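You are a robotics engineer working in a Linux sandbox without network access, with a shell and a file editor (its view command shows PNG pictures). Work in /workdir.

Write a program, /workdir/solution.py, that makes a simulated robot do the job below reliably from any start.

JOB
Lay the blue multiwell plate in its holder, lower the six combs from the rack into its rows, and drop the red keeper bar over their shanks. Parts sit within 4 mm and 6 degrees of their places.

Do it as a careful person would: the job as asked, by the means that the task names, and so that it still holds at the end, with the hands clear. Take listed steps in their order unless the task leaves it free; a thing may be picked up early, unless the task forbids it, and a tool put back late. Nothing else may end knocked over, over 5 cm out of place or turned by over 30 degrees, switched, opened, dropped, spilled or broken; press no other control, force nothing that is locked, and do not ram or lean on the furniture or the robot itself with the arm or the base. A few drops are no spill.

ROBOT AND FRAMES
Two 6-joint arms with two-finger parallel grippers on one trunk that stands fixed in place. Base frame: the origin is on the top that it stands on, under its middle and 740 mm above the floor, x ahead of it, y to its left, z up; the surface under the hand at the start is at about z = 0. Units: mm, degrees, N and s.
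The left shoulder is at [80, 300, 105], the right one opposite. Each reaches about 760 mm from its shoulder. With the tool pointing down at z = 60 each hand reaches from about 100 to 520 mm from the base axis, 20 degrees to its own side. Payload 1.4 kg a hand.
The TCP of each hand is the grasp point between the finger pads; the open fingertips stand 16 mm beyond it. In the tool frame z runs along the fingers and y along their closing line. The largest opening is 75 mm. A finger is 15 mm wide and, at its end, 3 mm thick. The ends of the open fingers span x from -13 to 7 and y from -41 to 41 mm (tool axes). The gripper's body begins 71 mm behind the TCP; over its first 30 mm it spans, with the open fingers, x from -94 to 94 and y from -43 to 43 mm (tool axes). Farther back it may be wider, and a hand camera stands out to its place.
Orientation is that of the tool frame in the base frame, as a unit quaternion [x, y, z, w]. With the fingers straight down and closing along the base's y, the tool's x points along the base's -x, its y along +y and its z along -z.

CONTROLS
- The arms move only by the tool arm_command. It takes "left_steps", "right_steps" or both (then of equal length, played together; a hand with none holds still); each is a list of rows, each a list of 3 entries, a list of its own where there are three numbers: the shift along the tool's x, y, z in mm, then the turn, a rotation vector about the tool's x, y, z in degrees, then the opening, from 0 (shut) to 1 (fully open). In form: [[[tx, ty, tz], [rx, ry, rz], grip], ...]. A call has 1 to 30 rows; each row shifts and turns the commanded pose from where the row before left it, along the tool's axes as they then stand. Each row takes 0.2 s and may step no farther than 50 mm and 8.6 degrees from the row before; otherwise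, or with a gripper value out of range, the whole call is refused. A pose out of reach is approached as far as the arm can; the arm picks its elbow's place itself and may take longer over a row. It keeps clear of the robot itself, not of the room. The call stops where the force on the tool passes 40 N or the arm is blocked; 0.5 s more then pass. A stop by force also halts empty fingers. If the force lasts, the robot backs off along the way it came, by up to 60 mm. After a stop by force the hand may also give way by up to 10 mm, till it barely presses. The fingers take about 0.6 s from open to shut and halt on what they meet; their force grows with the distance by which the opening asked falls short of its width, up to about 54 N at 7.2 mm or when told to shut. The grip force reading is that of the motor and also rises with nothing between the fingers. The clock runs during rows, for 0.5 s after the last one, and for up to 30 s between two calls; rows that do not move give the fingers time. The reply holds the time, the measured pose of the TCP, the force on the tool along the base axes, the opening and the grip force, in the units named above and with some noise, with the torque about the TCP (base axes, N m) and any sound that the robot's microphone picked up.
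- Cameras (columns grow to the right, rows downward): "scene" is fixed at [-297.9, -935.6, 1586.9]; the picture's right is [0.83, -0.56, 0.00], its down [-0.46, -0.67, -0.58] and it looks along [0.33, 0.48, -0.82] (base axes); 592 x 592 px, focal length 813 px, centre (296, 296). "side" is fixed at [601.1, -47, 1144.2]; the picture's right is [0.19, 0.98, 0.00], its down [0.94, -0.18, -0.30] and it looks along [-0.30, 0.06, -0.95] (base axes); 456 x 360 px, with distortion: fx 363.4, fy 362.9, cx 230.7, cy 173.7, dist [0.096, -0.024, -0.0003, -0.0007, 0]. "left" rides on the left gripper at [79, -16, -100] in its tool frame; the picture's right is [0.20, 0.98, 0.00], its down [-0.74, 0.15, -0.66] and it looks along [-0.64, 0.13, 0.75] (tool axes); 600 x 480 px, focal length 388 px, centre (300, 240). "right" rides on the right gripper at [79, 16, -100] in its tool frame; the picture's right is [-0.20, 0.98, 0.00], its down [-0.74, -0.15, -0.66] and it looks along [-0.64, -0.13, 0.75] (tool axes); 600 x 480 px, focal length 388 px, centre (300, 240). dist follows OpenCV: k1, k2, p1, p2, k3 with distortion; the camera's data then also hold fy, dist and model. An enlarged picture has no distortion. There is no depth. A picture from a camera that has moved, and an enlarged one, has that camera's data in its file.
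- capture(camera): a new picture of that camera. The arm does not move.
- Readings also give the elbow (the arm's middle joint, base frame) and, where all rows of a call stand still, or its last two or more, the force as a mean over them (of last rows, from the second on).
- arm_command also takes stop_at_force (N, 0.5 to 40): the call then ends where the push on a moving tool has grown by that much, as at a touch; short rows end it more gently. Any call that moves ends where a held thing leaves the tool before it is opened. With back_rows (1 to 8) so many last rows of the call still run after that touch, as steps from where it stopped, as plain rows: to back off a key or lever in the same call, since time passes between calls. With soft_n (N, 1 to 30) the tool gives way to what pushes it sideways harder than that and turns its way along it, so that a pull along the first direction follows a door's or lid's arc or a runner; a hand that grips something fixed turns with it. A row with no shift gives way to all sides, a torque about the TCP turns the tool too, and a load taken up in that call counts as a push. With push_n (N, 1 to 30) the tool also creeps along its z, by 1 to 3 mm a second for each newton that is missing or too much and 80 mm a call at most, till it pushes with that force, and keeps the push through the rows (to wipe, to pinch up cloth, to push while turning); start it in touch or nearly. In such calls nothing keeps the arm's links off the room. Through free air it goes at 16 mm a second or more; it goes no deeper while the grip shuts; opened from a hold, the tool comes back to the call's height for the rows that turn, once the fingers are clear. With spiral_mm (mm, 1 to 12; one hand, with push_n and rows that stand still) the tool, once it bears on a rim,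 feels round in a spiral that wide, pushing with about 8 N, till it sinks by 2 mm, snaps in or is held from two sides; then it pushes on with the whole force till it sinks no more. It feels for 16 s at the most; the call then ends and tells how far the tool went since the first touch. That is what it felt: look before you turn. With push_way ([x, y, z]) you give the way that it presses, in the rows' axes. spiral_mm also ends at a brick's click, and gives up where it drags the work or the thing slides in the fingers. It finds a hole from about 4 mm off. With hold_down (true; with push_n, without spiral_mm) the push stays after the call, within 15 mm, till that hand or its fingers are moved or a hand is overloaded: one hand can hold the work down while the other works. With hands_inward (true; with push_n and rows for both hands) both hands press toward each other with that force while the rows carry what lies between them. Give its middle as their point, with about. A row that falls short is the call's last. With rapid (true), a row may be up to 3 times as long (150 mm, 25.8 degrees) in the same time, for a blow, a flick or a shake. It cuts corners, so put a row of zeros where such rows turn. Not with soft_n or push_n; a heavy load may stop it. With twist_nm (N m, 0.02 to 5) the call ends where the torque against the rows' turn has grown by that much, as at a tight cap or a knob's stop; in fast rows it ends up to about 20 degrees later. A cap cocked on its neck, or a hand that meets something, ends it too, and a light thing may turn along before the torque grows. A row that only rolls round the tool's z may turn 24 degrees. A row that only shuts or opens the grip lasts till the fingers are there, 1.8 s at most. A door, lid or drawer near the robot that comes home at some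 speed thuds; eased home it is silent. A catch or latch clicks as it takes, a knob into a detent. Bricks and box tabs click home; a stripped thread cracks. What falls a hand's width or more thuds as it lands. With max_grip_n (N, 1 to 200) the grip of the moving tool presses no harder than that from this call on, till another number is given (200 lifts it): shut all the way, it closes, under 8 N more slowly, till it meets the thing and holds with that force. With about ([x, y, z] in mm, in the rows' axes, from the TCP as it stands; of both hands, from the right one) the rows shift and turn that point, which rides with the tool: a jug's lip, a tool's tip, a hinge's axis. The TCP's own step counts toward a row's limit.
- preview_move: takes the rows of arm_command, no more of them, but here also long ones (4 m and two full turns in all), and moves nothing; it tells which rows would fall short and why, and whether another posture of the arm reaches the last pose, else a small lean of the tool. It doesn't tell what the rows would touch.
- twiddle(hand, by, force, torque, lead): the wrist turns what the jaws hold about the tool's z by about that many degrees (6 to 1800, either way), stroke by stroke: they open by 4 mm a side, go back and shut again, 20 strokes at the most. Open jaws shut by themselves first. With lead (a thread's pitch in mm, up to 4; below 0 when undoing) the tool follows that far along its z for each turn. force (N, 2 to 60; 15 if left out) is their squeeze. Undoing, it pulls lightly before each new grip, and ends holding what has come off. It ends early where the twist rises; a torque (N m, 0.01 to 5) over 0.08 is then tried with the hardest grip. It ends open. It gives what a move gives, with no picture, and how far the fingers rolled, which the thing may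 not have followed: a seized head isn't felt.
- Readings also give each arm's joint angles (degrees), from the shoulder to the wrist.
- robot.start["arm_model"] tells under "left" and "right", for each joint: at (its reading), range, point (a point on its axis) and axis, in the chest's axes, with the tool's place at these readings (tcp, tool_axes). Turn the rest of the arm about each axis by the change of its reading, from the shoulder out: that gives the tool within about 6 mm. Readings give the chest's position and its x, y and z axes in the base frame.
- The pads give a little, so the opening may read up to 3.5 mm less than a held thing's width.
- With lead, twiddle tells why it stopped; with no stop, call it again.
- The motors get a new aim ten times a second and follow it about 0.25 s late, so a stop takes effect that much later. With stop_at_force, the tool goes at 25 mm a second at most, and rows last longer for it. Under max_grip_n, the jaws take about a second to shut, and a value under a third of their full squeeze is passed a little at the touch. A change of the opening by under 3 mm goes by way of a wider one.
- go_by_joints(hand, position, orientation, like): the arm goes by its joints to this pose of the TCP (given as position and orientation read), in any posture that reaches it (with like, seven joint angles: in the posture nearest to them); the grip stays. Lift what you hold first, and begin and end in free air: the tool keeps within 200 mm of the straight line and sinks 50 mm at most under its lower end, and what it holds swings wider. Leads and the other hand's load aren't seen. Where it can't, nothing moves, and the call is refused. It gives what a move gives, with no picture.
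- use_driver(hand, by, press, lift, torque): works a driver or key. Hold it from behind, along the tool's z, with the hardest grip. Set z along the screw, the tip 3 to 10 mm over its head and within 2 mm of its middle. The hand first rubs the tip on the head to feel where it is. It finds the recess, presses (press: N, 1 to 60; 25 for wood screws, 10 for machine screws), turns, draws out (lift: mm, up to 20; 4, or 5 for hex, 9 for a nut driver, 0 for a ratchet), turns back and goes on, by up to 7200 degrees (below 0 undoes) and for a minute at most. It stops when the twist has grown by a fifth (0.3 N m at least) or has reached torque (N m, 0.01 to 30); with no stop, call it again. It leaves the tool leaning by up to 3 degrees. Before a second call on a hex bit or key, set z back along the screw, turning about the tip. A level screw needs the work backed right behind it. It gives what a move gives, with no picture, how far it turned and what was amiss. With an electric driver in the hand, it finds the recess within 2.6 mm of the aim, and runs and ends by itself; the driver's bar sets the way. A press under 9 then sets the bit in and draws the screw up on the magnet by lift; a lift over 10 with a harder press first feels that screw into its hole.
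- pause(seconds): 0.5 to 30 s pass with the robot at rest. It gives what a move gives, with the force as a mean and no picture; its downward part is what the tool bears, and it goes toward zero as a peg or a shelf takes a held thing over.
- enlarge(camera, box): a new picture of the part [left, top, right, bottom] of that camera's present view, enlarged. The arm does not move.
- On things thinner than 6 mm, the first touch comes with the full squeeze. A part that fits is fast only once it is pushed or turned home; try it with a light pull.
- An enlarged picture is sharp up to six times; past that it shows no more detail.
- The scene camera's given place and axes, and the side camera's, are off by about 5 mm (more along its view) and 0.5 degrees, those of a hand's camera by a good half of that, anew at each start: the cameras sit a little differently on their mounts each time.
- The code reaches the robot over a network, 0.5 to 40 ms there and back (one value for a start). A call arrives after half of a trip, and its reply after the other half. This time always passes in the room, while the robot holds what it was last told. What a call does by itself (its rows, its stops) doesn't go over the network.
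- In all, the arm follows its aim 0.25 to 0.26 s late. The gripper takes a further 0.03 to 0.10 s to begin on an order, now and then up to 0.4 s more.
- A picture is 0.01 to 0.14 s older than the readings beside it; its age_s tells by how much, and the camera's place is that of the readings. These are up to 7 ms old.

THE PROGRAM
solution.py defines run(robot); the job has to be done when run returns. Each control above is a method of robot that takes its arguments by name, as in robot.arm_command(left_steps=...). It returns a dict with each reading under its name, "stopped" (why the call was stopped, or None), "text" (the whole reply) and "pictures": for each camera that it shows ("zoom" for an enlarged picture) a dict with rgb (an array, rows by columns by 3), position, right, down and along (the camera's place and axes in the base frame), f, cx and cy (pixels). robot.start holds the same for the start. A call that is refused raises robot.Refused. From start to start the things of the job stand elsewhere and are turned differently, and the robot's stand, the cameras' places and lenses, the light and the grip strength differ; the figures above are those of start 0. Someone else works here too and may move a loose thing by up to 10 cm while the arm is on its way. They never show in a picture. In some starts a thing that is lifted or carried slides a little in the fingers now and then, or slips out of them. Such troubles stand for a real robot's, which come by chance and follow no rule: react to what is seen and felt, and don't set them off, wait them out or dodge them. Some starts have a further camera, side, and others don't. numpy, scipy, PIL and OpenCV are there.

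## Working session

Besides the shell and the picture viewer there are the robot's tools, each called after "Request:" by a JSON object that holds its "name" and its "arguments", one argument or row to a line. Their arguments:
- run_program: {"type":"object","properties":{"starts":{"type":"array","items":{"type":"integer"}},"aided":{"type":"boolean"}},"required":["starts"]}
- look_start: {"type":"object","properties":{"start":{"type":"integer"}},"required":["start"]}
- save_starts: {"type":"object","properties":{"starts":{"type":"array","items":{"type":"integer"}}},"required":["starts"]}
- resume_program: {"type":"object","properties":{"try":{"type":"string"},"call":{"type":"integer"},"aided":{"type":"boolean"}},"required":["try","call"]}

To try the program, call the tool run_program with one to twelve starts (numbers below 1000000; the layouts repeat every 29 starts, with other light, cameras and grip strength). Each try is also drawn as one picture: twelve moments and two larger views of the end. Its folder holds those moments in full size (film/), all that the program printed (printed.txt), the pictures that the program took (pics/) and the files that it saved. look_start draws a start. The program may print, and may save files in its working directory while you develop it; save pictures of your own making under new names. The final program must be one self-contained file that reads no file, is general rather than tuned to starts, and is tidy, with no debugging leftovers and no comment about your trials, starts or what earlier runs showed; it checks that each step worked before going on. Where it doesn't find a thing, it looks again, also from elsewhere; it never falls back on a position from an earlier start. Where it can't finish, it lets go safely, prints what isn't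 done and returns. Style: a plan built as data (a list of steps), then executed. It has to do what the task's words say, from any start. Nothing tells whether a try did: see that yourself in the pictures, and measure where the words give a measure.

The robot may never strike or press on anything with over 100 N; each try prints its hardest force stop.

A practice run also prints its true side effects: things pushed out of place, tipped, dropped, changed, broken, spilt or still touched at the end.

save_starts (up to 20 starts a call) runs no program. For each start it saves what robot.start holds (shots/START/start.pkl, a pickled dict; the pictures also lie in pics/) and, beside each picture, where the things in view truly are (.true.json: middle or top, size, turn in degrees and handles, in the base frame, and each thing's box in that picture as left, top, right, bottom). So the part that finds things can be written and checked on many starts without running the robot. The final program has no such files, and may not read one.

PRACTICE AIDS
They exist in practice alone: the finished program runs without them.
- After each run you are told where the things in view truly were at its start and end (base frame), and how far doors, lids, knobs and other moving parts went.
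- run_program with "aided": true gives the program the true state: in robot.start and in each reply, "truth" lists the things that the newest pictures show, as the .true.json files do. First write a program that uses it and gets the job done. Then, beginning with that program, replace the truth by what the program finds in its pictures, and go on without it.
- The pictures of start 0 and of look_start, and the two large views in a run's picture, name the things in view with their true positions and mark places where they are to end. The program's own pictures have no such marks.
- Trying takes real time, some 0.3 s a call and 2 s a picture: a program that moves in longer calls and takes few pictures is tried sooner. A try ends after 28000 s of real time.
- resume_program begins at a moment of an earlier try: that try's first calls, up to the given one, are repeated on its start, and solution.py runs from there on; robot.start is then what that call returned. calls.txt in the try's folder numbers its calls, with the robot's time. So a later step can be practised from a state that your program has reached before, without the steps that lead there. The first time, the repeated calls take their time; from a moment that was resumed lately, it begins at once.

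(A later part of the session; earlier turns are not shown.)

```bash
cd /workdir; wc -l src/*; cat src/60_job.py
```

```text
   83 src/10_geom.py
  108 src/20_shapes.py
   75 src/30_parts.py
  232 src/40_view.py
  185 src/50_arm.py
  553 src/60_job.py
   38 src/90_run.py
 1274 total
# ---------------------------------------------------------------- the job

# How far a body may be from where it is thought to be: x, y, z and the turns about them, in its own axes.
ON_TABLE = (100, 100, 0.7, 0.2, 0.2, 30)
IN_RACK = (100, 100, 0.7, 3, 0.3, 30)
IN_SLOT = (2, 3, 0.7, 3, 0.3, 1)
IN_HOLDER = (0.6, 0.6, 0.2, 0.1, 0.1, 0.3)
NEAR = (3, 3, 3, 1, 1, 1)
STILL = (1, 1, 1, 0.05, 0.05, 0.05)

# The stretches of the bench that are searched: their middles, and their half widths along the same six axes.
HOLDER_AREA = [level(290, -45, RAIL_Z)], (80, 80, 0, 0, 0, 10)
PLATE_AREA = [level(330, -330, REST_Z, -90)], (170, 170, 0, 0, 0, 55)
RACK_AREA = [level(345, 270, 0)], (140, 140, 0, 0, 0, 40)
BAR_AREA = [level(350, -470, 0), level(220, -170, 0)], (190, 190, 0, 0, 0, 90)

SEAT_Z = -70.4  # of a comb's tips, above the plate's underside
SHOULDER_Z, SHANK_TOP_Z = 114.0, 146.0  # above a comb's tips
CARRY_Z = 110.0  # of the underside of what is carried over the holder
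FREE_Z = 215.0  # from here up an empty hand passes over everything


class Part(Body):
    """A body that gets handled: its weight, its width in the fingers, and the points that have to land well."""

    def __init__(self, name, shape, pitches, weight, width, play, probes):
        super().__init__(name, shape, pitches=pitches)
        self.weight, self.width, self.play, self.probes = weight, width, play, np.array(probes, float)
        self.held = None  # its pose in the tool frame
        self.trail = []  # its poses since it was last gripped, each with the arm's reading errors there

    def off(self, goal):
        """How far its probes are from where they would be at the goal: sideways, and up or down."""
        off = apply(self.T, self.probes) - apply(goal, self.probes)
        return norm(off[:, :2], axis=1).max(), np.abs(off[:, 2]).max()


def own_axes(slack, T):
    """The covariance for deviations that are given along a body's own axes."""
    R = block_diag(T[:3, :3], T[:3, :3]) * slack
    return R @ R.T


def grip_slack(tool, T):
    """The covariance of a pose between the fingers: it is loose along the pads and about its own z."""
    axes = np.array([1.2 * tool[:3, 1], 3 * T[:3, 2], 0.8 * np.cross(tool[:3, 1], T[:3, 2])])
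    J = np.vstack([np.c_[(tool[:3, :3] * (3, 0.7, 3)).T, np.zeros((3, 3))],
                   np.c_[np.radians(np.cross(axes, T[:3, 3] - tool[:3, 3])), axes]])
    return J.T @ J


def found(fit, share=0.5):
    return fit.share > share and fit.hits > 40


def flat(T):
    return np.array([T[0, 3], T[1, 3], yaw_of(T)])


def length_of(spots):
    """Points along combs that stand at these spots (x, y, yaw)."""
    yaw = np.radians(spots[..., None, 2:])
    return spots[..., None, :2] + np.linspace(-99, 99, 13)[:, None] * np.concatenate([np.cos(yaw), np.sin(yaw)], -1)


class Job:
    def __init__(self, robot):
        self.robot = robot
        self.left, self.right = Arm(robot, "left"), Arm(robot, "right")
        self.scene, self.scene_fix = robot.start["pictures"]["scene"], np.eye(4)
        self.holder, self.rack = Body("holder", holder_shape()), Body("rack", rack_shape())
        self.plate = Part("plate", plate_shape(), [(WELL_PITCH, 0, 0), (0, ROW_PITCH, 0)],
                          weight=2.5, width=19.5, play=5, probes=box(-115, 115, -101, 101, 0, 0)[::2])
        self.bar = Part("keeper bar", bar_shape(), [(ROW_PITCH, 0, 0)],
                        weight=1.2, width=32, play=15, probes=[(-76, 0, 0), (76, 0, 0)])
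        self.combs = [Part(f"comb {i + 1}", comb_shape(), [(WELL_PITCH, 0, 0)],
                           weight=3.8, width=16, play=7, probes=[(-85, 0, 0), (85, 0, 0)]) for i in range(6)]
        self.placed, self.retrying = [], False

    # ------------------------------------------------------------ looking

    def bodies(self):
        return [b for b in [self.holder, self.plate, self.rack, self.bar] + self.combs if b.T is not None]

    def screens(self):
        return self.left.screens() + self.right.screens()

    def hand_view(self, arm):
        picture = self.robot.capture(camera=arm.side)["pictures"][arm.side]
        return View(picture, arm.true() @ arm.mount, self.screens(), self.bodies())

    def scene_view(self, centre, radius):
        """The scene camera's view, enlarged round a point."""
        whole = View(self.scene, self.scene_fix @ camera_pose(self.scene))
        half = min(radius * whole.f / whole.depth(centre), whole.size.min() / 2)
        middle = np.clip(whole.project(centre), half, whole.size - half)
        frame = np.r_[middle - half, middle + half].round().astype(int).tolist()
        picture = self.robot.enlarge(camera="scene", box=frame)["pictures"]["zoom"]
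        return View(picture, self.scene_fix @ camera_pose(picture), self.screens(), self.bodies())

    def calibrate(self, arm, view):
        """Find where the hand's camera sits, from the fingers in its picture."""
        own, fingers, tried = View(view.picture), Body("fingers", finger_shape(arm.gap), np.eye(4)), []
        for shift in np.mgrid[-5:6:5, -5:6:5, -5:6:5].reshape(3, -1).T:
            own.T = arm.given_mount @ pose(shift)
            fit, = adjust([(own, fingers)], {own: (2.5, 2.5, 2.5, 0.25, 0.25, 0.25)}, WIDE, {own: arm.given_mount})
            tried.append((fit.share, own.T))
        share, mount = max(tried, key=lambda t: t[0])
        if share > 0.6:
            arm.mount = mount
            view.T = arm.true() @ arm.mount
        return share > 0.6

    def tie(self, arm, view, body, T, slack):
        """The body shows at T in the hand's view: share the difference between its pose and the reading errors."""
        anchors = {view: view.T, body: body.T}
        view.T = body.T @ inv(T) @ view.T
        fit, = adjust([(view, body)], {view: arm.camera_slack(), body: own_axes(slack, body.T)}, FINE, anchors)
        return fit

    def register(self, arm, view, body, slack, span, share=0.45):
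        """Find the body in the hand's view, and set both its pose and the arm's reading errors right."""
        before, (T, fit) = body.T, seek(view, body, span)
        if found(fit, share) and found(self.tie(arm, view, body, T, slack), share):
            arm.learn(view)
            return True
        body.T = before
        return False

    def searches(self, arm, middles, radius, closely):
        """Views of the places, each with its place and whether it is the hand's: from afar, then from close by."""
        for middle in [] if closely else middles:
            yield self.scene_view(middle[:3, 3], radius), middle, False
        height = FREE_Z if arm is self.left else FREE_Z - 40  # only the left hand passes over combs
        for turn, middle in product((0, -25, 25), middles):
            x, y = middle[:2, 3] - arm.points[0, :2]
            foot = level(*arm.points[0, :2], 0, np.degrees(np.arctan2(y, x)) + turn)
            arm.swing(arm.eased(foot @ tool_pose((max(np.hypot(x, y) - 220, 120), 0, height), 0, 15)), FULL_GAP)
            yield self.hand_view(arm), middle, True
            yield self.scene_view(middle[:3, 3], radius), middle, False

    def find(self, arm, body, area, closely=False):
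        """Search for a body round where it was last, and in its area. Gives the view that shows it."""
        middles, span = area
        z = middles[0][2, 3]
        if body.T is not None:
            middles = [levelled(body.T, z)] + middles
        for view, middle, by_hand in self.searches(arm, middles, span[0] + 140, closely):
            T, fit = seek(view, body.at(middle), span, 3000 if by_hand else 1000)
            if found(fit):
                eye = view.T[:3, 3]
                body.T = level(*eye + (T[:3, 3] - eye) * (z - eye[2]) / (T[2, 3] - eye[2]), yaw_of(T))
                if by_hand and found(self.tie(arm, view, body, T, ON_TABLE)):
                    arm.learn(view)
                return view
        raise Trouble(f"the {body.name} is nowhere to be seen")

    def racked(self):
        """The combs that are still to go, with their poses in the rack."""
        return {comb: pose((0, RACK_PITCH * j, RACK_FLOOR_Z)) for comb, j in zip(self.combs, SIX)
                if comb not in self.placed and comb.held is None}

    def set_rack(self, T):
        self.rack.T = T
        for comb, slot in self.racked().items():
            comb.T = None if T is None else T @ slot

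    def find_rack(self):
        """Find the rack with its combs. They may lean, so each is then fitted by itself to tell the slots apart."""
        def merit(T):
            self.set_rack(T)
            view.bodies = self.bodies()
            return pooled([adjust([(view, c)], {c: own_axes(IN_SLOT, c.T)}, WIDE)[0] for c in self.racked()]).merit

        tops = [s for comb, slot in self.racked().items() for s in placed(comb.shape[:4], slot)]
        loaded = Body("rack", self.rack.shape + tops, self.rack.T, [(0, RACK_PITCH, 0)])
        self.set_rack(None)
        try:
            view = self.find(self.left, loaded, RACK_AREA, closely=True)
            loaded.T = max((loaded.T @ pose((0, RACK_PITCH * j, 0)) for j in SEVEN), key=merit)
        finally:
            self.set_rack(loaded.T)

    def lookout(self, arm):
        """From here the hand's camera sees the holder and what hangs over it."""
        side = 1 if arm is self.left else -1
        holder = HOLDER_AREA[0][0] if self.holder.T is None else self.holder.T
        poses = [holder @ tool_pose((x, 160 * side, z), -47 * side, lean)
                 for lean in (30, 35, 40) for x in (-140, -125, -110) for z in (150, 140, 130)]
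        return max(poses, key=lambda T: min(arm.room(T), 2))

    def watch(self, arm):
        """The views from the lookout and of the scene camera, both tied to the holder."""
        view = self.hand_view(arm)
        view.unclear = WELL
        fit, = adjust([(view, self.holder)], {view: arm.camera_slack()}, COARSE)
        if fit.share < 0.6:
            view.T = arm.true() @ arm.mount
            if not self.register(arm, view, self.holder, (0.01,) * 6, (50, 50, 40, 8, 8, 8)):
                raise Trouble("the holder isn't to be seen from the lookout")
        arm.learn(view)
        return view, self.scene_view(apply(self.holder.T, (0, 0, 30)), 180)

    def check_hold(self, arm, part):
        """See how the part sits in the fingers now: it may have slid down and twisted."""
        view, tool, tried = self.hand_view(arm), arm.true(), []
        for drop, twist in product((0, 5, 10, 15), (0, -6, 6)):
            trial = part.at(tool @ part.held @ level(0, 0, -drop, twist))
            fit, = adjust([(view, trial)], {trial: grip_slack(tool, trial.T)}, WIDE)
            tried.append((fit.share - 0.03 * bool(tried), trial.T))
            if fit.share > 0.78:
                break
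        share, T = max(tried, key=lambda t: t[0])
        if share > 0.5:
            part.held = inv(tool) @ T
        part.T = tool @ part.held
        return view

    def measure(self, arm, watcher, part):
        """Fit the held part, and the hand that holds it, to the holder: in the pictures of three cameras."""
        own, (seen, scene) = self.check_hold(arm, part), self.watch(watcher)
        for span, effort in (((15, 15, 12, 4, 4, 4), 200), ((30, 30, 20, 10, 10, 10), 2000)):
            sought, fit = seek(seen, part, span, effort)
            if found(fit, 0.6):
                break
        if not found(fit):
            raise Trouble(f"the {part.name} isn't to be seen over the holder")
        marks, tried = [self.holder] + self.placed, []
        sights = [(view, part) for view in (seen, scene, own)] + [(own, b) for b in marks]
        ray = sought[:3, 3] - seen.T[:3, 3]
        for part.T in [part.T] + [shifted(sought, *ray / norm(ray) * depth) for depth in (0, -8, 8)]:
            own.T = part.T @ inv(part.held) @ arm.mount
            fit = pooled(adjust(sights, {part: NEAR, own: NEAR}, COARSE))
            tried.append((fit.merit, part.T, own.T))
        _, part.T, own.T = max(tried, key=lambda t: t[0])
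        slack = {seen: NEAR, scene: STILL, own: NEAR, part: NEAR, **{b: IN_HOLDER for b in self.placed}}
        adjust([(view, b) for view in (seen, scene, own) for b in marks + [part]], slack)
        arm.learn(own)
        part.held = inv(arm.true()) @ part.T

    def sits(self, watcher, part, goal):
        """Whether the part is seen to sit at its goal."""
        before, part.T = part.T, goal
        views = self.watch(watcher)
        fits = adjust([(view, part) for view in views], {part: NEAR}, COARSE)
        if found(fits[0]) and max(part.off(goal)) < 4:
            return True
        part.T = before
        return False

    # ------------------------------------------------------------ handling

    def approach(self, arm, part, grasp, slack, opening, distance):
        """Come down on the part, looking at it from afar and from close by; gives the last view."""
        arm.move(arm.eased(part.T @ grasp @ pose((0, 0, -distance))), opening=opening)
        for span in ((18, 18, 12, 4, 4, 6), (5, 5, 5, 2, 2, 2)):
            view = self.hand_view(arm)
            if not self.register(arm, view, part, slack, span):
                raise Trouble(f"the {part.name} isn't where it was")
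            arm.settle(shifted(part.T @ grasp @ pose((0, 0, -12)), z=12), [(0, 0, 14)], 1.2, 3)
        return view

    def take(self, arm, part, grasp):
        arm.settle(part.T @ grasp, [(0, 0, 14)], 1.5, 1.5, speed=8, tries=3)
        arm.grip(0)
        if abs(arm.gap - part.width + 1) > 3:
            raise Trouble(f"the fingers missed the {part.name}")
        part.held, part.trail = inv(arm.true()) @ part.T, [(part.T, arm.error.copy())]
        arm.load = part

    def carry(self, arm, part, *stops, speed=25.0):
        arm.weight = part.weight
        part.trail += [(T, arm.error.copy()) for T in stops]
        arm.move(*[T @ inv(part.held) for T in stops], speed=speed)
        part.T = arm.true() @ part.held
        if arm.gap < part.width - 5:
            raise Trouble(f"the {part.name} has slipped out of the fingers")

    def hold_at(self, arm, part, T, sideways, upward, **options):
        arm.settle(T @ inv(part.held), apply(part.held, part.probes), sideways, upward, **options)
        part.T = arm.true() @ part.held

    def line_up(self, arm, watcher, part, goal, height):
        """Bring the held part right over its goal, as the cameras see it."""
        self.measure(arm, watcher, part)
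        for tolerance in (1.6, 1.8, 2.2, 3.0):
            self.hold_at(arm, part, shifted(goal(), z=height), 1.2, 2.5)
            self.measure(arm, watcher, part)
            aside, above = part.off(shifted(goal(), z=height))
            if aside < tolerance and above < 5:
                return
        raise Trouble(f"the {part.name} won't line up with its place")

    def lower(self, arm, part, goal, heights):
        """Lower the part by stages; False if it comes to stand on something."""
        for height in heights:
            self.hold_at(arm, part, shifted(goal, z=height), 9, 9, speed=8, tries=1)
            if arm.miss(apply(part.held, part.probes))[1] > 7:
                return False
        arm.weight = 0.0
        self.hold_at(arm, part, shifted(goal, z=-1), 9, 9, speed=4, tries=1)
        return True

    def put(self, arm, watcher, part, goal, heights):
        """Line the part up at the first height and lower it through the others; let go once it sits."""
        for _ in range(3):
            self.line_up(arm, watcher, part, goal, heights[0])
            if self.lower(arm, part, goal(), heights[1:]) and self.sits(watcher, part, goal()):
                break
            self.carry(arm, part, shifted(goal(), z=heights[0] + 5), speed=10)
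        else:
            raise Trouble(f"the {part.name} won't go down into its place")
        self.let_go(arm, part)
        if not self.sits(watcher, part, goal()):
            raise Trouble(f"the {part.name} doesn't sit in its place")
        self.placed.append(part)

    def let_go(self, arm, part):
        arm.weight, arm.load, part.held = 0.0, None, None
        arm.yield_to_load()
        arm.grip(part.width + part.play)
        arm.move(shifted(arm.true(arm.aim), z=40), speed=10, fine=True)

    def put_back(self, arm, part):
        """Take the part back the way it came, and leave it where it was taken."""
        arm.weight = part.weight
        while len(part.trail) > 1:
            T, arm.error = part.trail.pop()
            arm.move(T @ inv(part.held), speed=15)
        (home, arm.error), = part.trail
        height = np.clip((arm.true() @ part.held)[2, 3] - home[2, 3], 0, 45)
        for x, y in ((0, 0), (0, 4), (0, -4), (4, 0), (-4, 0)):
            self.hold_at(arm, part, home @ pose((x, y, height)), 1.2, 2.5, tries=3)
            if self.lower(arm, part, home @ pose((x, y, 0)), (height / 2, 0)):
                break
        self.let_go(arm, part)

    def rise(self, arm):
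        """Lift the empty hand into free air, leaning it out as far as its reach demands."""
        T = arm.true()
        if T[2, 3] < FREE_Z - 15:
            arm.move(*[arm.eased(shifted(T, z=z)) for z in np.arange(FREE_Z + 10 - T[2, 3], 0, -25)[::-1]], speed=15)
            if arm.miss()[1] < -20:
                arm.move(T, speed=10)
                raise Trouble(f"the {arm.side} hand is caught on something")

    def withdraw(self, arm):
        self.rise(arm)
        arm.swing(self.lookout(arm), FULL_GAP)

    def route(self, comb, end, grasp, margin):
        """Stops that take a comb round the other combs and the arms to the end pose. None if there is no way."""
        things = [length_of(flat(c.T)) for c in self.combs if c is not comb]
        things += [c[:, :2] for c in self.right.screens()[:4]]
        things.append(np.array(circle(*self.left.points[0], 60))[:, :2])
        obstacles = cKDTree(np.vstack(things))

        def clearance(spots):
            return obstacles.query(length_of(spots), distance_upper_bound=60)[0].min(-1).clip(0, 60)

        def lifted(spot):
            return level(*spot[:2], CARRY_Z, spot[2])

        ends = np.array([flat(comb.T), flat(end)])
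        low = min(ends[0, 0], self.holder.T[0, 3] - 140), ends[1, 1] + 1, -135
        spots = ends[1] + np.mgrid[-300:300:25, 0:700:25, -48:150:12].reshape(3, -1).T
        spots = spots[((spots > low) & (spots < np.maximum(ends.max(0) + 15, (340, 0, 0)))).all(1)]
        spots = np.vstack([ends, spots[clearance(spots) > 38]])
        room = np.array([90, 90] + [self.left.room(lifted(s) @ grasp) for s in spots[2:]])
        spots, room = spots[room > margin], room[room > margin]
        length = norm((spots[:, None] - spots) * (1, 1, 2), axis=2)
        a, b = np.nonzero(length < 63)
        gap = clearance(spots[a] + (spots[b] - spots[a]) * np.linspace(0.25, 1, 4)[:, None, None]).min(0)
        cost = np.zeros_like(length)
        passable = gap > np.where(a == 0, min(32, clearance(ends[0]) - 1), 32)
        cost[a, b] = (length[a, b] + 15) * (1 + ((60 - gap) / 15) ** 2 + np.maximum(6 - room[b], 0)) * passable
        before, stops = dijkstra(cost, indices=0, return_predecessors=True)[1], [1]
        while before[stops[0]] > 0:
            stops.insert(0, before[stops[0]])
        return [lifted(s) for s in spots[stops]] if before[1] >= 0 else None

    def recover(self, put_back):
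        """After a trouble: empty hands go to their lookouts; a held part stays in the hand or is put back."""
        for arm in (self.left, self.right):
            part = arm.load
            if part and arm.gap < part.width - 5:
                part.T, part.held, arm.load, arm.weight = arm.true() @ part.held, None, None, 0.0
            elif part and put_back:
                self.put_back(arm, part)
            if arm.load is None:
                if arm.opening == 0:
                    arm.grip(max(arm.gap + 5, 20))
                self.withdraw(arm)

    # ------------------------------------------------------------ steps

    def clear_hands(self):
        for arm in (self.left, self.right):
            if arm.gap < arm.opening - 1:  # open fingers that are wedged between two things would lift them
                arm.grip(arm.gap - 6)
            self.withdraw(arm)

    def survey(self):
        """Find the holder, and set the cameras and the arms right by it."""
        middles, span = HOLDER_AREA
        self.holder.T = None
        self.find(self.left, self.holder, (middles, np.multiply(span, 2 if self.retrying else 1)))
        for arm, doubt in ((self.left, 9), (self.right, 6)):
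            for roll in (0, 15, -15):
                arm.swing(arm.eased(self.lookout(arm) @ level(0, 0, 0, roll)))
                view = self.hand_view(arm)
                if self.calibrate(arm, view):
                    break
            else:
                raise Trouble(f"the {arm.side} hand's camera doesn't show the fingers")
            slack = (doubt, doubt, 0.3, 0.05, 0.05, 0.5)
            if not self.register(arm, view, self.holder, slack, (80, 80, 60, 10, 10, 10), 0.55):
                raise Trouble(f"the {arm.side} hand's camera doesn't show the holder")
        view = self.scene_view(self.holder.T[:3, 3], 200)
        T, fit = seek(view, self.holder, (40, 40, 0, 0, 0, 3))
        if found(fit):
            anchors = {view: view.T}
            view.T = self.holder.T @ inv(T) @ view.T
            adjust([(view, self.holder)], {view: (6, 6, 6, 0.6, 0.6, 0.6)}, FINE, anchors)
            self.scene_fix = view.T @ inv(camera_pose(view.picture))

    def lay_plate(self):
        arm, watcher, plate = self.right, self.left, self.plate
        goal = self.holder.T @ level(0, 0, 0, -90)
        watcher.swing(self.lookout(watcher))
        if self.retrying and plate.held is None and self.sits(watcher, plate, goal):
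            self.placed.append(plate)
        if plate not in self.placed:
            if plate.held is None:
                self.fetch_plate(goal)
            self.check_hold(arm, plate)
            self.carry(arm, plate, levelled(plate.T, CARRY_Z), levelled(goal, CARRY_Z))
            self.put(arm, watcher, plate, lambda: goal, (18, 0))
        plate.T = levelled(plate.T, RAIL_Z)
        self.withdraw(arm)

    def fetch_plate(self, goal):
        arm, plate = self.right, self.plate
        self.find(arm, plate, PLATE_AREA, closely=self.retrying)
        over = [levelled(T, CARRY_Z) for T in (plate.T, goal)]
        grasps = [tool_pose((0, ROW_PITCH / 2 - 3.5, 22.4), 90, lean) for lean in (12, 16, 20, 24)]
        grasp = max(grasps, key=lambda G: min(arm.room(*[T @ G for T in over + [plate.T, goal]]), 4))
        arm.swing(arm.eased(shifted(plate.T @ grasp, z=100)))
        self.approach(arm, plate, grasp, ON_TABLE, plate.width + plate.play, 75)
        self.take(arm, plate, grasp)
        under_rail = apply(inv(self.holder.T) @ plate.T, plate.probes)[:, 1].max() + 150
        stops = [shifted(plate.T, z=8), shifted(plate.T, y=-under_rail, z=8)] if under_rail > 0 else [plate.T]
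        self.carry(arm, plate, *stops, levelled(stops[-1], CARRY_Z), speed=15)

    def lower_comb(self, index):
        arm, watcher, comb = self.left, self.right, self.combs[index]

        def goal():
            return self.plate.T @ pose((0, -ROW_PITCH * SIX[index], SEAT_Z))

        end = levelled(goal() @ pose((0, -25, 0)), CARRY_Z)
        if self.retrying and comb.held is None and self.sits(watcher, comb, goal()):
            self.placed.append(comb)
            return
        if comb.held is None:
            self.fetch_comb(comb, end, goal())
        self.check_hold(arm, comb)
        if comb.off(goal())[0] > 40:
            stops = self.route(comb, end, inv(comb.held), 0)
            if not stops:
                raise Trouble(f"there is no way for {comb.name}")
            self.carry(arm, comb, *stops)
        self.put(arm, watcher, comb, goal, (97, 68, 35, 0))
        self.rise(arm)

    def fetch_comb(self, comb, end, goal):
        arm = self.left
        if self.retrying or self.rack.T is None:
            self.find_rack()
        options = sorted(((turn, lean) for turn in (0, 5, 10, 20, 30) for lean in (30, 35, 40, 45)),
                         key=lambda o: abs(o[0] - 20) + 2 * abs(o[1] - 35) + 2 * max(0, -o[0] - yaw_of(comb.T)))
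        grasps = [level(0, 0, 133, turn) @ tool_pose((-2.5, 0, 0), 0, lean) for turn, lean in options]
        poses = comb.T, levelled(comb.T, CARRY_Z), end, levelled(goal, CARRY_Z), goal
        grasps.sort(key=lambda G: -min(arm.room(*[T @ G for T in poses]), 8))
        grasp = next((G for G in grasps[:8] if self.route(comb, end, G, 6)), grasps[0])
        slot = self.racked()[comb]
        arm.move(arm.eased(shifted(comb.T @ grasp @ pose((0, 0, -40)), z=50)), opening=40)
        view = self.approach(arm, comb, grasp, IN_RACK, 40, 72)
        before = Body("stray comb", comb.shape, comb.T @ pose((0, -RACK_PITCH, 0)))
        if adjust([(view, before)], {before: NEAR}, COARSE)[0].share > 0.55:
            raise Trouble("the rack has been moved")
        self.take(arm, comb, grasp)
        self.set_rack(levelled(comb.T, RACK_FLOOR_Z) @ inv(slot))
        self.carry(arm, comb, comb.T @ pose((0, 0, 45)), levelled(comb.T, CARRY_Z), speed=12)

    def drop_bar(self):
        arm, watcher, bar = self.right, self.left, self.bar

        def goal():
            shanks = np.array([apply(comb.T, (0, 0, SHANK_TOP_Z - 8)) for comb in self.combs])
            x, y, _ = -SIX @ shanks
            return level(*shanks.mean(0)[:2], self.plate.T[2, 3] + SEAT_Z + SHOULDER_Z, np.degrees(np.arctan2(y, x)))

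        self.withdraw(watcher)
        stops = [goal() @ pose((60, -170, 52)), goal() @ pose((0, 0, 52))]
        if self.retrying and bar.held is None and self.sits(watcher, bar, goal()):
            self.placed.append(bar)
            return
        if bar.held is None:
            self.fetch_bar(stops)
        self.check_hold(arm, bar)
        if bar.off(goal())[0] > 40:
            arm.swing(stops[0] @ inv(bar.held))
            self.carry(arm, bar, *stops)
        self.put(arm, watcher, bar, goal, (40, 15, 0))

    def fetch_bar(self, stops):
        arm, bar = self.right, self.bar
        self.find(arm, bar, BAR_AREA, closely=self.retrying)
        bar.T, grasp = self.bar_grasp(stops)
        arm.swing(arm.eased(shifted(bar.T @ grasp, z=150)))
        self.approach(arm, bar, grasp, ON_TABLE, bar.width + bar.play, 90)
        self.take(arm, bar, grasp)
        self.carry(arm, bar, shifted(bar.T, z=40), arm.eased(shifted(bar.T @ grasp, z=140)) @ inv(grasp), speed=15)

    def bar_grasp(self, stops):
        """The bar's way round and a grasp on it: within reach, with the hand clear of the holder and the robot."""
        arm, bar = self.right, self.bar
        loaded = box(-114, 114, -128, 128, -76, 11), box(-90, 90, -100, 100, 0, 44), box(-85, 85, -9, 9, 0, 76)
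        things = [Solid(apply(self.holder.T, corners)) for corners in loaded]
        things += [Solid(circle(x, y, 0, 50) + circle(x, y, 250, 50)) for x, y in ((0, 0), arm.points[0, :2])]
        hand = np.vstack([np.linspace(c[:, None], c, 5).reshape(-1, 3) for c in arm.hand(bar.width + bar.play)])

        def ease(option):
            T, grasp = option
            way = [T @ grasp @ pose((0, 0, -back)) for back in (0, 45, 90)] + [shifted(T @ grasp, z=40)]
            room = arm.room(*way, *[stop @ grasp for stop in stops])
            return min(room, 10, *[distance(apply(tool, hand), things) / 2 for tool in way])

        return max(((T, tool_pose((along, 0, 18), 0, lean)) for along in (-5, 25, -30, 50, -55)
                    for lean in (28, 32, 22, 16) for T in (bar.T, bar.T @ level(0, 0, 0, 180))), key=ease)

    def look_over(self):
        """See that the later steps have left every comb, and the bar, in its place."""
        views = self.watch(self.right)
        for part in self.combs + [self.bar]:
            before = part.T
            fit = pooled(adjust([(view, part) for view in views], {part: NEAR}, COARSE))
            off, part.T = max(part.off(before)), before
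            if not found(fit, 0.4) or off > 4:
                raise Trouble(f"the {part.name} isn't seen in its place")
```

```bash
cd /workdir; cat src/50_arm.py src/90_run.py; ls runs | tail -20
```

```text
# ---------------------------------------------------------------- arms

JOINTS = [0, 1, 3, 4, 5, 6]
GIVE = np.degrees(1 / np.array([80, 80, 80, 40, 10, 10]))  # of the motors, degrees per N m
FLEX = np.degrees(1 / np.array([200, 200, 200, 100, 50, 50]))  # behind the motors, unseen by the readings
READING_ERROR = np.array([1.0, 1.0, 1.5, 2.0, 2.0, 2.0, 5.0, 5.0])  # of the six joints, and of the foot's x and y
FULL_GAP = 75.0


class Trouble(Exception):
    """A step did not go as planned."""


class Arm:
    """One arm. Poses are true tool poses: the readings are corrected by what the hand's camera has shown."""

    def __init__(self, robot, side):
        self.robot, self.side = robot, side
        model, chest = robot.start["arm_model"][side], np.array(robot.start["chest position"], float)
        self.home, self.limits, self.points, self.axes = (
            np.array(model[key], float)[JOINTS] for key in ("at", "range", "point", "axis"))
        self.points += chest
        self.axes /= norm(self.axes, axis=1, keepdims=True)
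        self.home_tool = pose(model["tcp"] + chest)
        self.home_tool[:3, :3] = Rotation.from_matrix(np.transpose(model["tool_axes"])).as_matrix()
        self.error, self.trim, self.weight, self.opening = np.zeros(8), np.zeros(6), 0.0, FULL_GAP
        self.q, self.load = self.home, None
        self.note(robot.start)
        self.aim, self.command = self.q, self.chain(self.q)[0]
        self.mount = self.given_mount = inv(self.command) @ camera_pose(robot.start["pictures"][side])

    def note(self, reply):
        T = pose(reply[self.side + "_position"])
        T[:3, :3] = Rotation.from_quat(reply[self.side + "_orientation"]).as_matrix()
        self.q = self.solve(T, np.array(reply[self.side + "_joint angles"])[JOINTS])[0]
        self.gap = reply[self.side + "_finger_gap"]

    def chain(self, q):
        """The tool's pose at these joint angles, its change per degree of each, and the joints' places."""
        T, points, axes = np.eye(4), [], []
        for point, axis, angle in zip(self.points, self.axes, q - self.home):
            points.append(apply(T, point))
            axes.append(T[:3, :3] @ axis)
            T = T @ pose(point, axis * angle) @ pose(-point)
        T = T @ self.home_tool
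        return T, np.c_[np.radians(np.cross(axes, T[:3, 3] - points)), axes].T, np.array(points)

    def solve(self, T, q):
        """Joint angles near q for the pose, and the least room that they leave to a joint's limit."""
        scale = np.array([1, 1, 1, 3.5, 3.5, 3.5])
        for _ in range(40):
            at, J, _ = self.chain(q)
            miss, J = between(at, T) * scale, J * scale[:, None]
            if norm(miss) < 0.02:
                return q, min((q - self.limits[:, 0]).min(), (self.limits[:, 1] - q).min())
            step = np.linalg.solve(J.T @ J + 0.01 * np.eye(6), J.T @ miss)
            q = q + step * min(1, 20 / np.abs(step).max())
        return q, -90.0

    def torques(self, q):
        return -self.weight * np.degrees(self.chain(q)[1][2]) / 1000

    def true(self, q=None):
        q = self.q if q is None else q
        return shifted(self.chain(q + self.error[:6] + FLEX * self.torques(q))[0], *self.error[6:])

    def joints_for(self, T, near=None):
        """The joint readings at which the tool truly has this pose, and their room to the limits."""
        if near is None:
            x, y = T[:2, 3] - self.points[0, :2]
            bearing, heading = np.degrees([np.arctan2(y, x), np.arctan2(-T[0, 1], T[1, 1])])
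            near = np.array([-bearing, 0, 90, 60, 90, wrap(bearing - heading)])
        q, room = self.solve(shifted(T, *-self.error[6:]), near)
        q = q - self.error[:6] - FLEX * self.torques(q)
        return q, min(room, (q - self.limits[:, 0]).min(), (self.limits[:, 1] - q).min())

    def room(self, *poses):
        """The least room to a joint's limit at these poses, in degrees; below zero one is out of reach."""
        return min(self.joints_for(T)[1] for T in poses)

    def eased(self, T):
        """The pose, tipped away from the arm's foot as far as it takes to bring it within reach."""
        x, y = T[:2, 3] - self.points[0, :2]
        tip = np.array([0, 0, 0, y, -x, 0]) / np.hypot(x, y)
        return max((moved(T, angle * tip) for angle in range(0, 48, 3)), key=lambda U: min(self.room(U), 3))

    def error_slopes(self, point):
        """How a frame that rides with the tool at this point moves with each of the reading errors."""
        T, J, _ = self.chain(self.q + self.error[:6])
        J[:3] += np.cross(np.radians(J[3:].T), point - T[:3, 3]).T
        return np.c_[J, np.eye(6, 2)]

    def camera_slack(self):
        J = self.error_slopes((self.true() @ self.mount)[:3, 3]) * READING_ERROR
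        return J @ J.T

    def learn(self, view):
        """Take the fitted pose of the hand's camera as true, by the least change to the reading errors."""
        tool = view.T @ inv(self.mount)
        for _ in range(3):
            J = self.error_slopes(tool[:3, 3]) * READING_ERROR
            self.error += READING_ERROR * (np.linalg.pinv(J) @ between(self.true(), tool))

    def hand(self, gap):
        """Corner sets that cover the hand, in the tool frame."""
        half = max(gap / 2 + 24.5, 48)
        body = [np.array(box(-50, 0, -half, half, -75, -56)), np.array(box(-40, 25, -45, 45, -130, -80))]
        return [s.corners for s in finger_shape(gap)] + body + [rod((30, 0, -115), self.mount[:3, 3], 20)]

    def screens(self):
        """Corner sets that cover the hand and the arm."""
        T, joints = self.true(), self.chain(self.q + self.error[:6])[2]
        return [apply(T, c) for c in self.hand(self.gap)] + [rod(a, b, 45) for a, b in zip(joints, joints[1:])]

    def move(self, *stops, speed=30.0, opening=None, fine=False):
        """Go through the stops on straight lines, at `speed` mm a row; a fine move keeps the trim."""
        q, path = self.aim, []
        for a, b in zip((self.true(q),) + stops, stops):
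            step = between(a, b)
            count = int(max(norm(step[:3]) / speed, norm(step[3:]) / min(7.0, speed / 4))) + 1
            for i in range(count):
                q, room = self.joints_for(moved(a, step * (i + 1) / count), q)
                if room < -2:
                    raise Trouble(f"the {self.side} hand can't reach a pose on its way")
                path.append(q)
        self.follow(path, opening, fine)

    def swing(self, T, opening=None):
        """Go to the pose through free air, all joints turning evenly."""
        q, room = self.joints_for(T)
        if room < -2:
            raise Trouble(f"the {self.side} hand can't reach its pose")
        step = between(self.true(self.aim), T)
        count = int(max(norm(step[:3]) / 30, norm(step[3:]) / 7, np.abs(q - self.aim).max() / 6)) + 1
        self.follow(np.linspace(self.aim, q, count + 1)[1:], opening)

    def follow(self, path, opening=None, fine=False):
        self.opening = self.opening if opening is None else opening
        commands = []
        for q in path:
            self.trim = self.trim * (1.0 if fine else 0.7)
            commands.append(self.chain(q - GIVE * self.torques(q) + self.trim)[0])
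        self.aim = q
        self.send(commands + commands[-1:])

    def send(self, commands, **options):
        rows = []
        for T in commands:
            step = between(self.command, T)
            count = int(max(norm(step[:3]) / 49, norm(step[3:]) / 8.5)) + 1
            for _ in range(count):
                back = self.command[:3, :3].T / count
                rows.append([(back @ step[:3]).tolist(), (back @ step[3:]).tolist(), self.opening / FULL_GAP])
                self.command = moved(self.command, step / count)
        for first in range(0, len(rows), 30):
            reply = self.robot.arm_command(**{self.side + "_steps": rows[first:first + 30]}, **options)
            self.note(reply)
            if reply["stopped"] or "out of reach" in reply["text"]:
                self.aim, self.command, self.trim = self.q, self.chain(self.q)[0], np.zeros(6)
            if reply["stopped"]:
                raise Trouble(f"the {self.side} arm was stopped: {reply['stopped']}")

    def miss(self, points=((0, 0, 0),)):
        """How far these points of the tool frame lie from where they are aimed: sideways at most, and upward."""
        off = apply(self.true(), points) - apply(self.true(self.aim), points)
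        return norm(off[:, :2], axis=1).max(), off[:, 2].mean()

    def settle(self, T, points=((0, 0, 0),), sideways=1.2, upward=2.0, speed=15.0, tries=6):
        """Go to the pose and trim the command until the points have come to rest close to their aim."""
        for _ in range(tries):
            self.move(T, speed=speed, fine=True)
            aside, above = self.miss(points)
            if aside < sideways and abs(above) < upward:
                return
            self.trim = np.clip(self.trim + 0.7 * (self.aim - self.q), -2.5, 2.5)

    def yield_to_load(self):
        """Aim where the tool has come to rest, so that it doesn't spring aside when it lets go."""
        self.follow([self.q], fine=True)

    def grip(self, opening):
        self.opening = opening
        self.send([self.command] * 4)


PLAN = [("raise the hands", Job.clear_hands),
        ("find the holder", Job.survey),
        ("lay the plate in its holder", Job.lay_plate),
        *[(f"lower comb {i + 1} into its row", Job.lower_comb, i) for i in range(6)],
        ("drop the keeper bar over the shanks", Job.drop_bar),
        ("take the hands clear", Job.clear_hands),
        ("see that all is in place", Job.look_over)]
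ATTEMPTS = 6


def works(action, job, *arguments):
    try:
        action(job, *arguments)
    except (Trouble, job.robot.Refused, ValueError, cv2.error) as trouble:
        print(f"Trouble: {trouble}")
        return False
    return True


def attempt(job, step, arguments):
    """Run a step until it has worked; False if it never does, with the hands empty and clear."""
    for count in range(ATTEMPTS):
        job.retrying = count > 0
        if works(step, job, *arguments):
            return True
        for _ in range(3):
            if works(Job.recover, job, count % 2 == 1):
                break
    return False


def run(robot):
    job = Job(robot)
    for index, (name, step, *arguments) in enumerate(PLAN):
        if not attempt(job, step, arguments):
            print("Not done: " + "; ".join(entry[0] for entry in PLAN[index:]))
            return
    print("Done: plate, six combs and keeper bar are in place.")
019_start87
019_start88
019_start89
019_start90
019_start91
020_start20
020_start21
020_start22
020_start23
020_start24
020_start25
020_start26
020_start27
020_start28
022_start22
022_start24
022_start38
022_start43
022_start51
022_start53
```

```bash
cd /workdir; ls runs/022_start53 | head -80; grep -n -i -E "trouble|step|bar" runs/022_start53/debug.txt | tail -60; cat runs/022_start53/printed.txt | tail -20
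```

```text
calls.txt
debug.txt
film
film.png
log.pkl
o_005_zoom_sh.jpg
o_007_left.jpg
o_007_left_sh.jpg
o_009_right.jpg
o_009_right_sh.jpg
o_010_zoom.jpg
o_010_zoom_sh.jpg
o_012_zoom_sp.jpg
o_015_right.jpg
o_015_right_sp.jpg
o_017_right.jpg
o_017_right_sp.jpg
o_023_right.jpg
o_025_right.jpg
o_026_left.jpg
o_026_left_sp.jpg
o_027_zoom.jpg
o_031_right.jpg
o_032_left.jpg
o_032_left_sp.jpg
o_033_zoom.jpg
o_036_left.jpg
o_037_zoom.jpg
o_041_left.jpg
o_042_zoom.jpg
o_046_left.jpg
o_046_left_sr.jpg
o_049_left.jpg
o_049_left_sc.jpg
o_052_left.jpg
o_052_leftF.jpg
o_052_left_sc.jpg
o_057_left.jpg
o_059_left.jpg
o_060_right.jpg
o_060_right_sc.jpg
o_061_zoom.jpg
o_065_left.jpg
o_066_right.jpg
o_066_right_sc.jpg
o_067_zoom.jpg
o_071_left.jpg
o_072_right.jpg
o_072_right_sc.jpg
o_073_zoom.jpg
o_078_right.jpg
o_079_zoom.jpg
o_083_right.jpg
o_084_zoom.jpg
o_088_left.jpg
o_088_left_sc.jpg
o_091_left.jpg
o_091_leftF.jpg
o_091_left_sc.jpg
o_096_left.jpg
o_098_left.jpg
o_099_right.jpg
o_099_right_sc.jpg
o_100_zoom.jpg
o_107_left.jpg
o_108_right.jpg
o_108_right_sc.jpg
o_109_zoom.jpg
o_114_right.jpg
o_115_zoom.jpg
o_119_right.jpg
o_120_zoom.jpg
o_124_left.jpg
o_124_left_sc.jpg
o_126_left.jpg
o_126_leftF.jpg
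o_126_left_sc.jpg
o_133_left.jpg
o_135_left.jpg
o_136_right.jpg
1100:      keeper bar [157.2 -137.5 -0.0 | -0.0 -0.0 129.4] truth off [ 5.2  1.5 -0. ] yaw 0.4 tilt 0
1106:   fit 341_right: keeper bar 85/0.92 | cam 
1107:      keeper bar [156.4 -137.4 137.7 | 0.5 -0.5 129.6] truth off [ 6.5  0.6 -1.3] yaw 0.6 tilt 0
1110:   fit 344_right: keeper bar 77/0.87 | cam 
1111:      keeper bar [317.7 -24.4 165.6 | -0.3 -4.1 -0.3] truth off [ 7.2 -1.4 -2.4] yaw -0.3 tilt 4
1114:   seek keeper bar in 345_left: 115/1.00 [322.0 -28.1 166.1 | -0.8 -4.9 0.5] off [ 4.3 -3.7  0.5 -0.5 -0.8  0.8] 0.5s
1115:   fit 345_left: keeper bar 114/0.99 | cam 
1116:   fit 346_zoom: keeper bar 23/0.88 | cam 
1117:   fit 344_right: keeper bar 77/0.87, holder 30/0.94, plate 0/0.00, comb 1 112/0.84, comb 2 71/0.72, comb 3 24/0.73, comb 4 0/0.00, comb 5 0/0.00, comb 6 0/0.00 | cam [ 0.7  0.7  2.4  0.8  0.1 -0.2]
1118:      keeper bar [318.1 -22.8 167.9 | 0.2 -4.0 -0.5] truth off [ 7.6  0.2 -0.1] yaw -0.5 tilt 4
1119:   fit 345_left: keeper bar 112/0.99 | cam 
1120:   fit 346_zoom: keeper bar 20/0.80 | cam 
1121:   fit 344_right: keeper bar 75/0.84, holder 2/0.06, plate 0/0.00, comb 1 47/0.37, comb 2 23/0.23, comb 3 3/0.10, comb 4 0/0.00, comb 5 0/0.00, comb 6 0/0.00 | cam [-3.2  4.7  2.3  0.4  0.3 -0.7]
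1122:      keeper bar [318.2 -23.6 167.9 | -0.1 -4.7 -0.1] truth off [ 7.7 -0.6 -0.1] yaw -0.1 tilt 4
1123:   fit 345_left: keeper bar 114/1.00 | cam 
1124:   fit 346_zoom: keeper bar 23/0.88 | cam 
1125:   fit 344_right: keeper bar 75/0.84, holder 29/0.91, plate 0/0.00, comb 1 112/0.84, comb 2 71/0.72, comb 3 24/0.73, comb 4 0/0.00, comb 5 0/0.00, comb 6 0/0.00 | cam [ 2.7 -0.9  0.2  1.3  0.7 -1. ]
1126:      keeper bar [317.7 -22.8 167.9 | 0.0 -4.1 -0.4] truth off [ 7.2  0.2 -0.1] yaw -0.4 tilt 4
1127:   fit 345_left: keeper bar 112/0.97 | cam 
1128:   fit 346_zoom: keeper bar 3/0.06 | cam 
1129:   fit 344_right: keeper bar 77/0.87, holder 1/0.04, plate 0/0.00, comb 1 19/0.15, comb 2 5/0.07, comb 3 2/0.13, comb 4 0/0.00, comb 5 0/0.00, comb 6 0/0.00 | cam [-2.3  2.4  0.8 -0.9  0.1  0.7]
1130:      keeper bar [325.4 -31.9 164.5 | -1.8 -4.9 1.3] truth off [14.8 -8.7 -3.5] yaw 1.3 tilt 4
1131:   fit 345_left: holder 191/0.82, plate 86/0.83, comb 1 108/0.73, comb 2 109/0.71, comb 3 106/0.65, comb 4 84/0.53, comb 5 97/0.61, comb 6 287/0.89, keeper bar 114/0.99 | cam [ 0.4  0.  -0.   0.   0.  -0. ]
1132:   fit 346_zoom: holder 150/0.82, plate 56/0.69, comb 1 139/0.78, comb 2 150/0.82, comb 3 124/0.86, comb 4 84/0.89, comb 5 52/0.93, comb 6 10/0.67, keeper bar 20/0.77 | cam [ 0.1 -0.2 -0.   0.   0.   0. ]
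1133:   fit 344_right: holder 29/0.91, plate 0/0.00, comb 1 112/0.84, comb 2 70/0.71, comb 3 24/0.73, comb 4 0/0.00, comb 5 0/0.00, comb 6 0/0.00, keeper bar 76/0.85 | cam [ 0.1  0.2  0.1 -0.   0.  -0. ]
1134:      keeper bar [318.2 -22.6 167.8 | 0.4 -4.1 -0.5] truth off [ 7.7  0.3 -0.3] yaw -0.5 tilt 4
1139:   fit 349_right: keeper bar 81/0.91 | cam 
1140:      keeper bar [316.0 -23.9 158.0 | -0.2 -0.3 -0.4] truth off [ 7.9 -0.8 -1. ] yaw -0.4 tilt 0
1143:   seek keeper bar in 350_left: 115/0.99 [313.8 -22.4 159.1 | 0.2 0.0 -1.0] off [-2.2  1.5  1.1  0.5  0.4 -0.6] 0.6s
1144:   fit 350_left: keeper bar 114/0.99 | cam 
1145:   fit 351_zoom: keeper bar 21/1.00 | cam 
1146:   fit 349_right: keeper bar 80/0.91, holder 35/0.92, plate 1/1.00, comb 1 115/0.83, comb 2 95/0.70, comb 3 64/0.82, comb 4 2/0.67, comb 5 0/0.00, comb 6 0/0.00 | cam [-0.3  0.3  0.3 -0.1  0.1  0.2]
1147:      keeper bar [315.1 -23.4 158.7 | -0.0 -0.2 -0.3] truth off [ 7.1 -0.4 -0.3] yaw -0.3 tilt 0
1148:   fit 350_left: keeper bar 114/0.99 | cam 
1149:   fit 351_zoom: keeper bar 21/1.00 | cam 
1150:   fit 349_right: keeper bar 80/0.91, holder 34/0.89, plate 1/1.00, comb 1 115/0.83, comb 2 95/0.70, comb 3 63/0.81, comb 4 2/0.67, comb 5 0/0.00, comb 6 0/0.00 | cam [ 1.2 -0.9 -1.3 -0.6 -0.3  0.7]
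1151:      keeper bar [315.1 -23.3 158.7 | 0.2 -0.2 -0.3] truth off [ 7.1 -0.3 -0.3] yaw -0.3 tilt 0
1152:   fit 350_left: keeper bar 82/0.73 | cam 
1153:   fit 351_zoom: keeper bar 0/0.00 | cam 
1154:   fit 349_right: keeper bar 79/0.90, holder 24/0.59, plate 0/0.00, comb 1 53/0.40, comb 2 41/0.31, comb 3 12/0.13, comb 4 5/0.56, comb 5 0/0.00, comb 6 0/0.00 | cam [-0.4  0.7 -0.9 -0.5 -1.1 -0.3]
1155:      keeper bar [309.6 -17.1 162.0 | 0.5 -0.8 -1.2] truth off [1.5 5.9 3. ] yaw -1.2 tilt 0
1156:   fit 350_left: keeper bar 114/0.99 | cam 
1157:   fit 351_zoom: keeper bar 21/1.00 | cam 
1158:   fit 349_right: keeper bar 80/0.91, holder 35/0.92, plate 1/1.00, comb 1 115/0.83, comb 2 95/0.70, comb 3 61/0.78, comb 4 2/0.67, comb 5 0/0.00, comb 6 0/0.00 | cam [-4.1  4.4  1.2 -0.5 -0.3  0.7]
1159:      keeper bar [315.2 -23.4 158.7 | 0.2 -0.2 -0.3] truth off [ 7.1 -0.4 -0.3] yaw -0.3 tilt 0
1160:   fit 350_left: holder 195/0.84, plate 85/0.83, comb 1 86/0.72, comb 2 84/0.67, comb 3 78/0.55, comb 4 76/0.53, comb 5 103/0.73, comb 6 285/0.89, keeper bar 113/0.99 | cam [ 0.1  0.2 -0.  -0.  -0.  -0. ]
1161:   fit 351_zoom: holder 159/0.84, plate 63/0.68, comb 1 124/0.76, comb 2 140/0.81, comb 3 109/0.88, comb 4 69/0.90, comb 5 34/0.89, comb 6 4/0.33, keeper bar 21/1.00 | cam [ 0.1 -0.1 -0.1  0.   0.   0. ]
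1162:   fit 349_right: holder 35/0.92, plate 1/1.00, comb 1 117/0.84, comb 2 94/0.71, comb 3 64/0.81, comb 4 2/0.67, comb 5 0/0.00, comb 6 0/0.00, keeper bar 80/0.91 | cam [-0.  -0.  -0.1 -0.  -0.   0. ]
1169:   fit 355_left: keeper bar 84/0.82 | cam 
1170:   fit 356_zoom: keeper bar 23/1.00 | cam 
1171:      keeper bar [316.1 -23.1 120.0 | -0.2 0.1 -0.4] truth off [ 7.1 -0.  -0. ] yaw -0.4 tilt 0
1177:   fit 360_left: keeper bar 106/0.82 | cam 
1178:   fit 361_zoom: keeper bar 42/0.91 | cam 
1179:      keeper bar [316.4 -23.0 119.8 | 0.0 0.1 -0.4] truth off [ 7.4 -0.  -0.2] yaw -0.4 tilt 0
1180:===== step 10 take the hands clear (after call 361)
1184:===== step 11 see that all is in place (after call 364)
1205:   fit 365_right: keeper bar 121/0.95 | cam 
1206:   fit 366_zoom: keeper bar 118/0.89 | cam 
1207:      keeper bar [316.5 -23.1 119.6 | 0.0 0.1 -0.2] truth off [ 7.6 -0.1 -0.4] yaw -0.2 tilt 0
1208:Done: plate, six combs and keeper bar are in place.
!!!!! step 8 call 238: the held thing left the tool
!!!!! step 9 call 304: the right hand can't reach a pose on its way
!!!!! step 9 call 310: the right hand can't reach a pose on its way
Done: plate, six combs and keeper bar are in place.
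```

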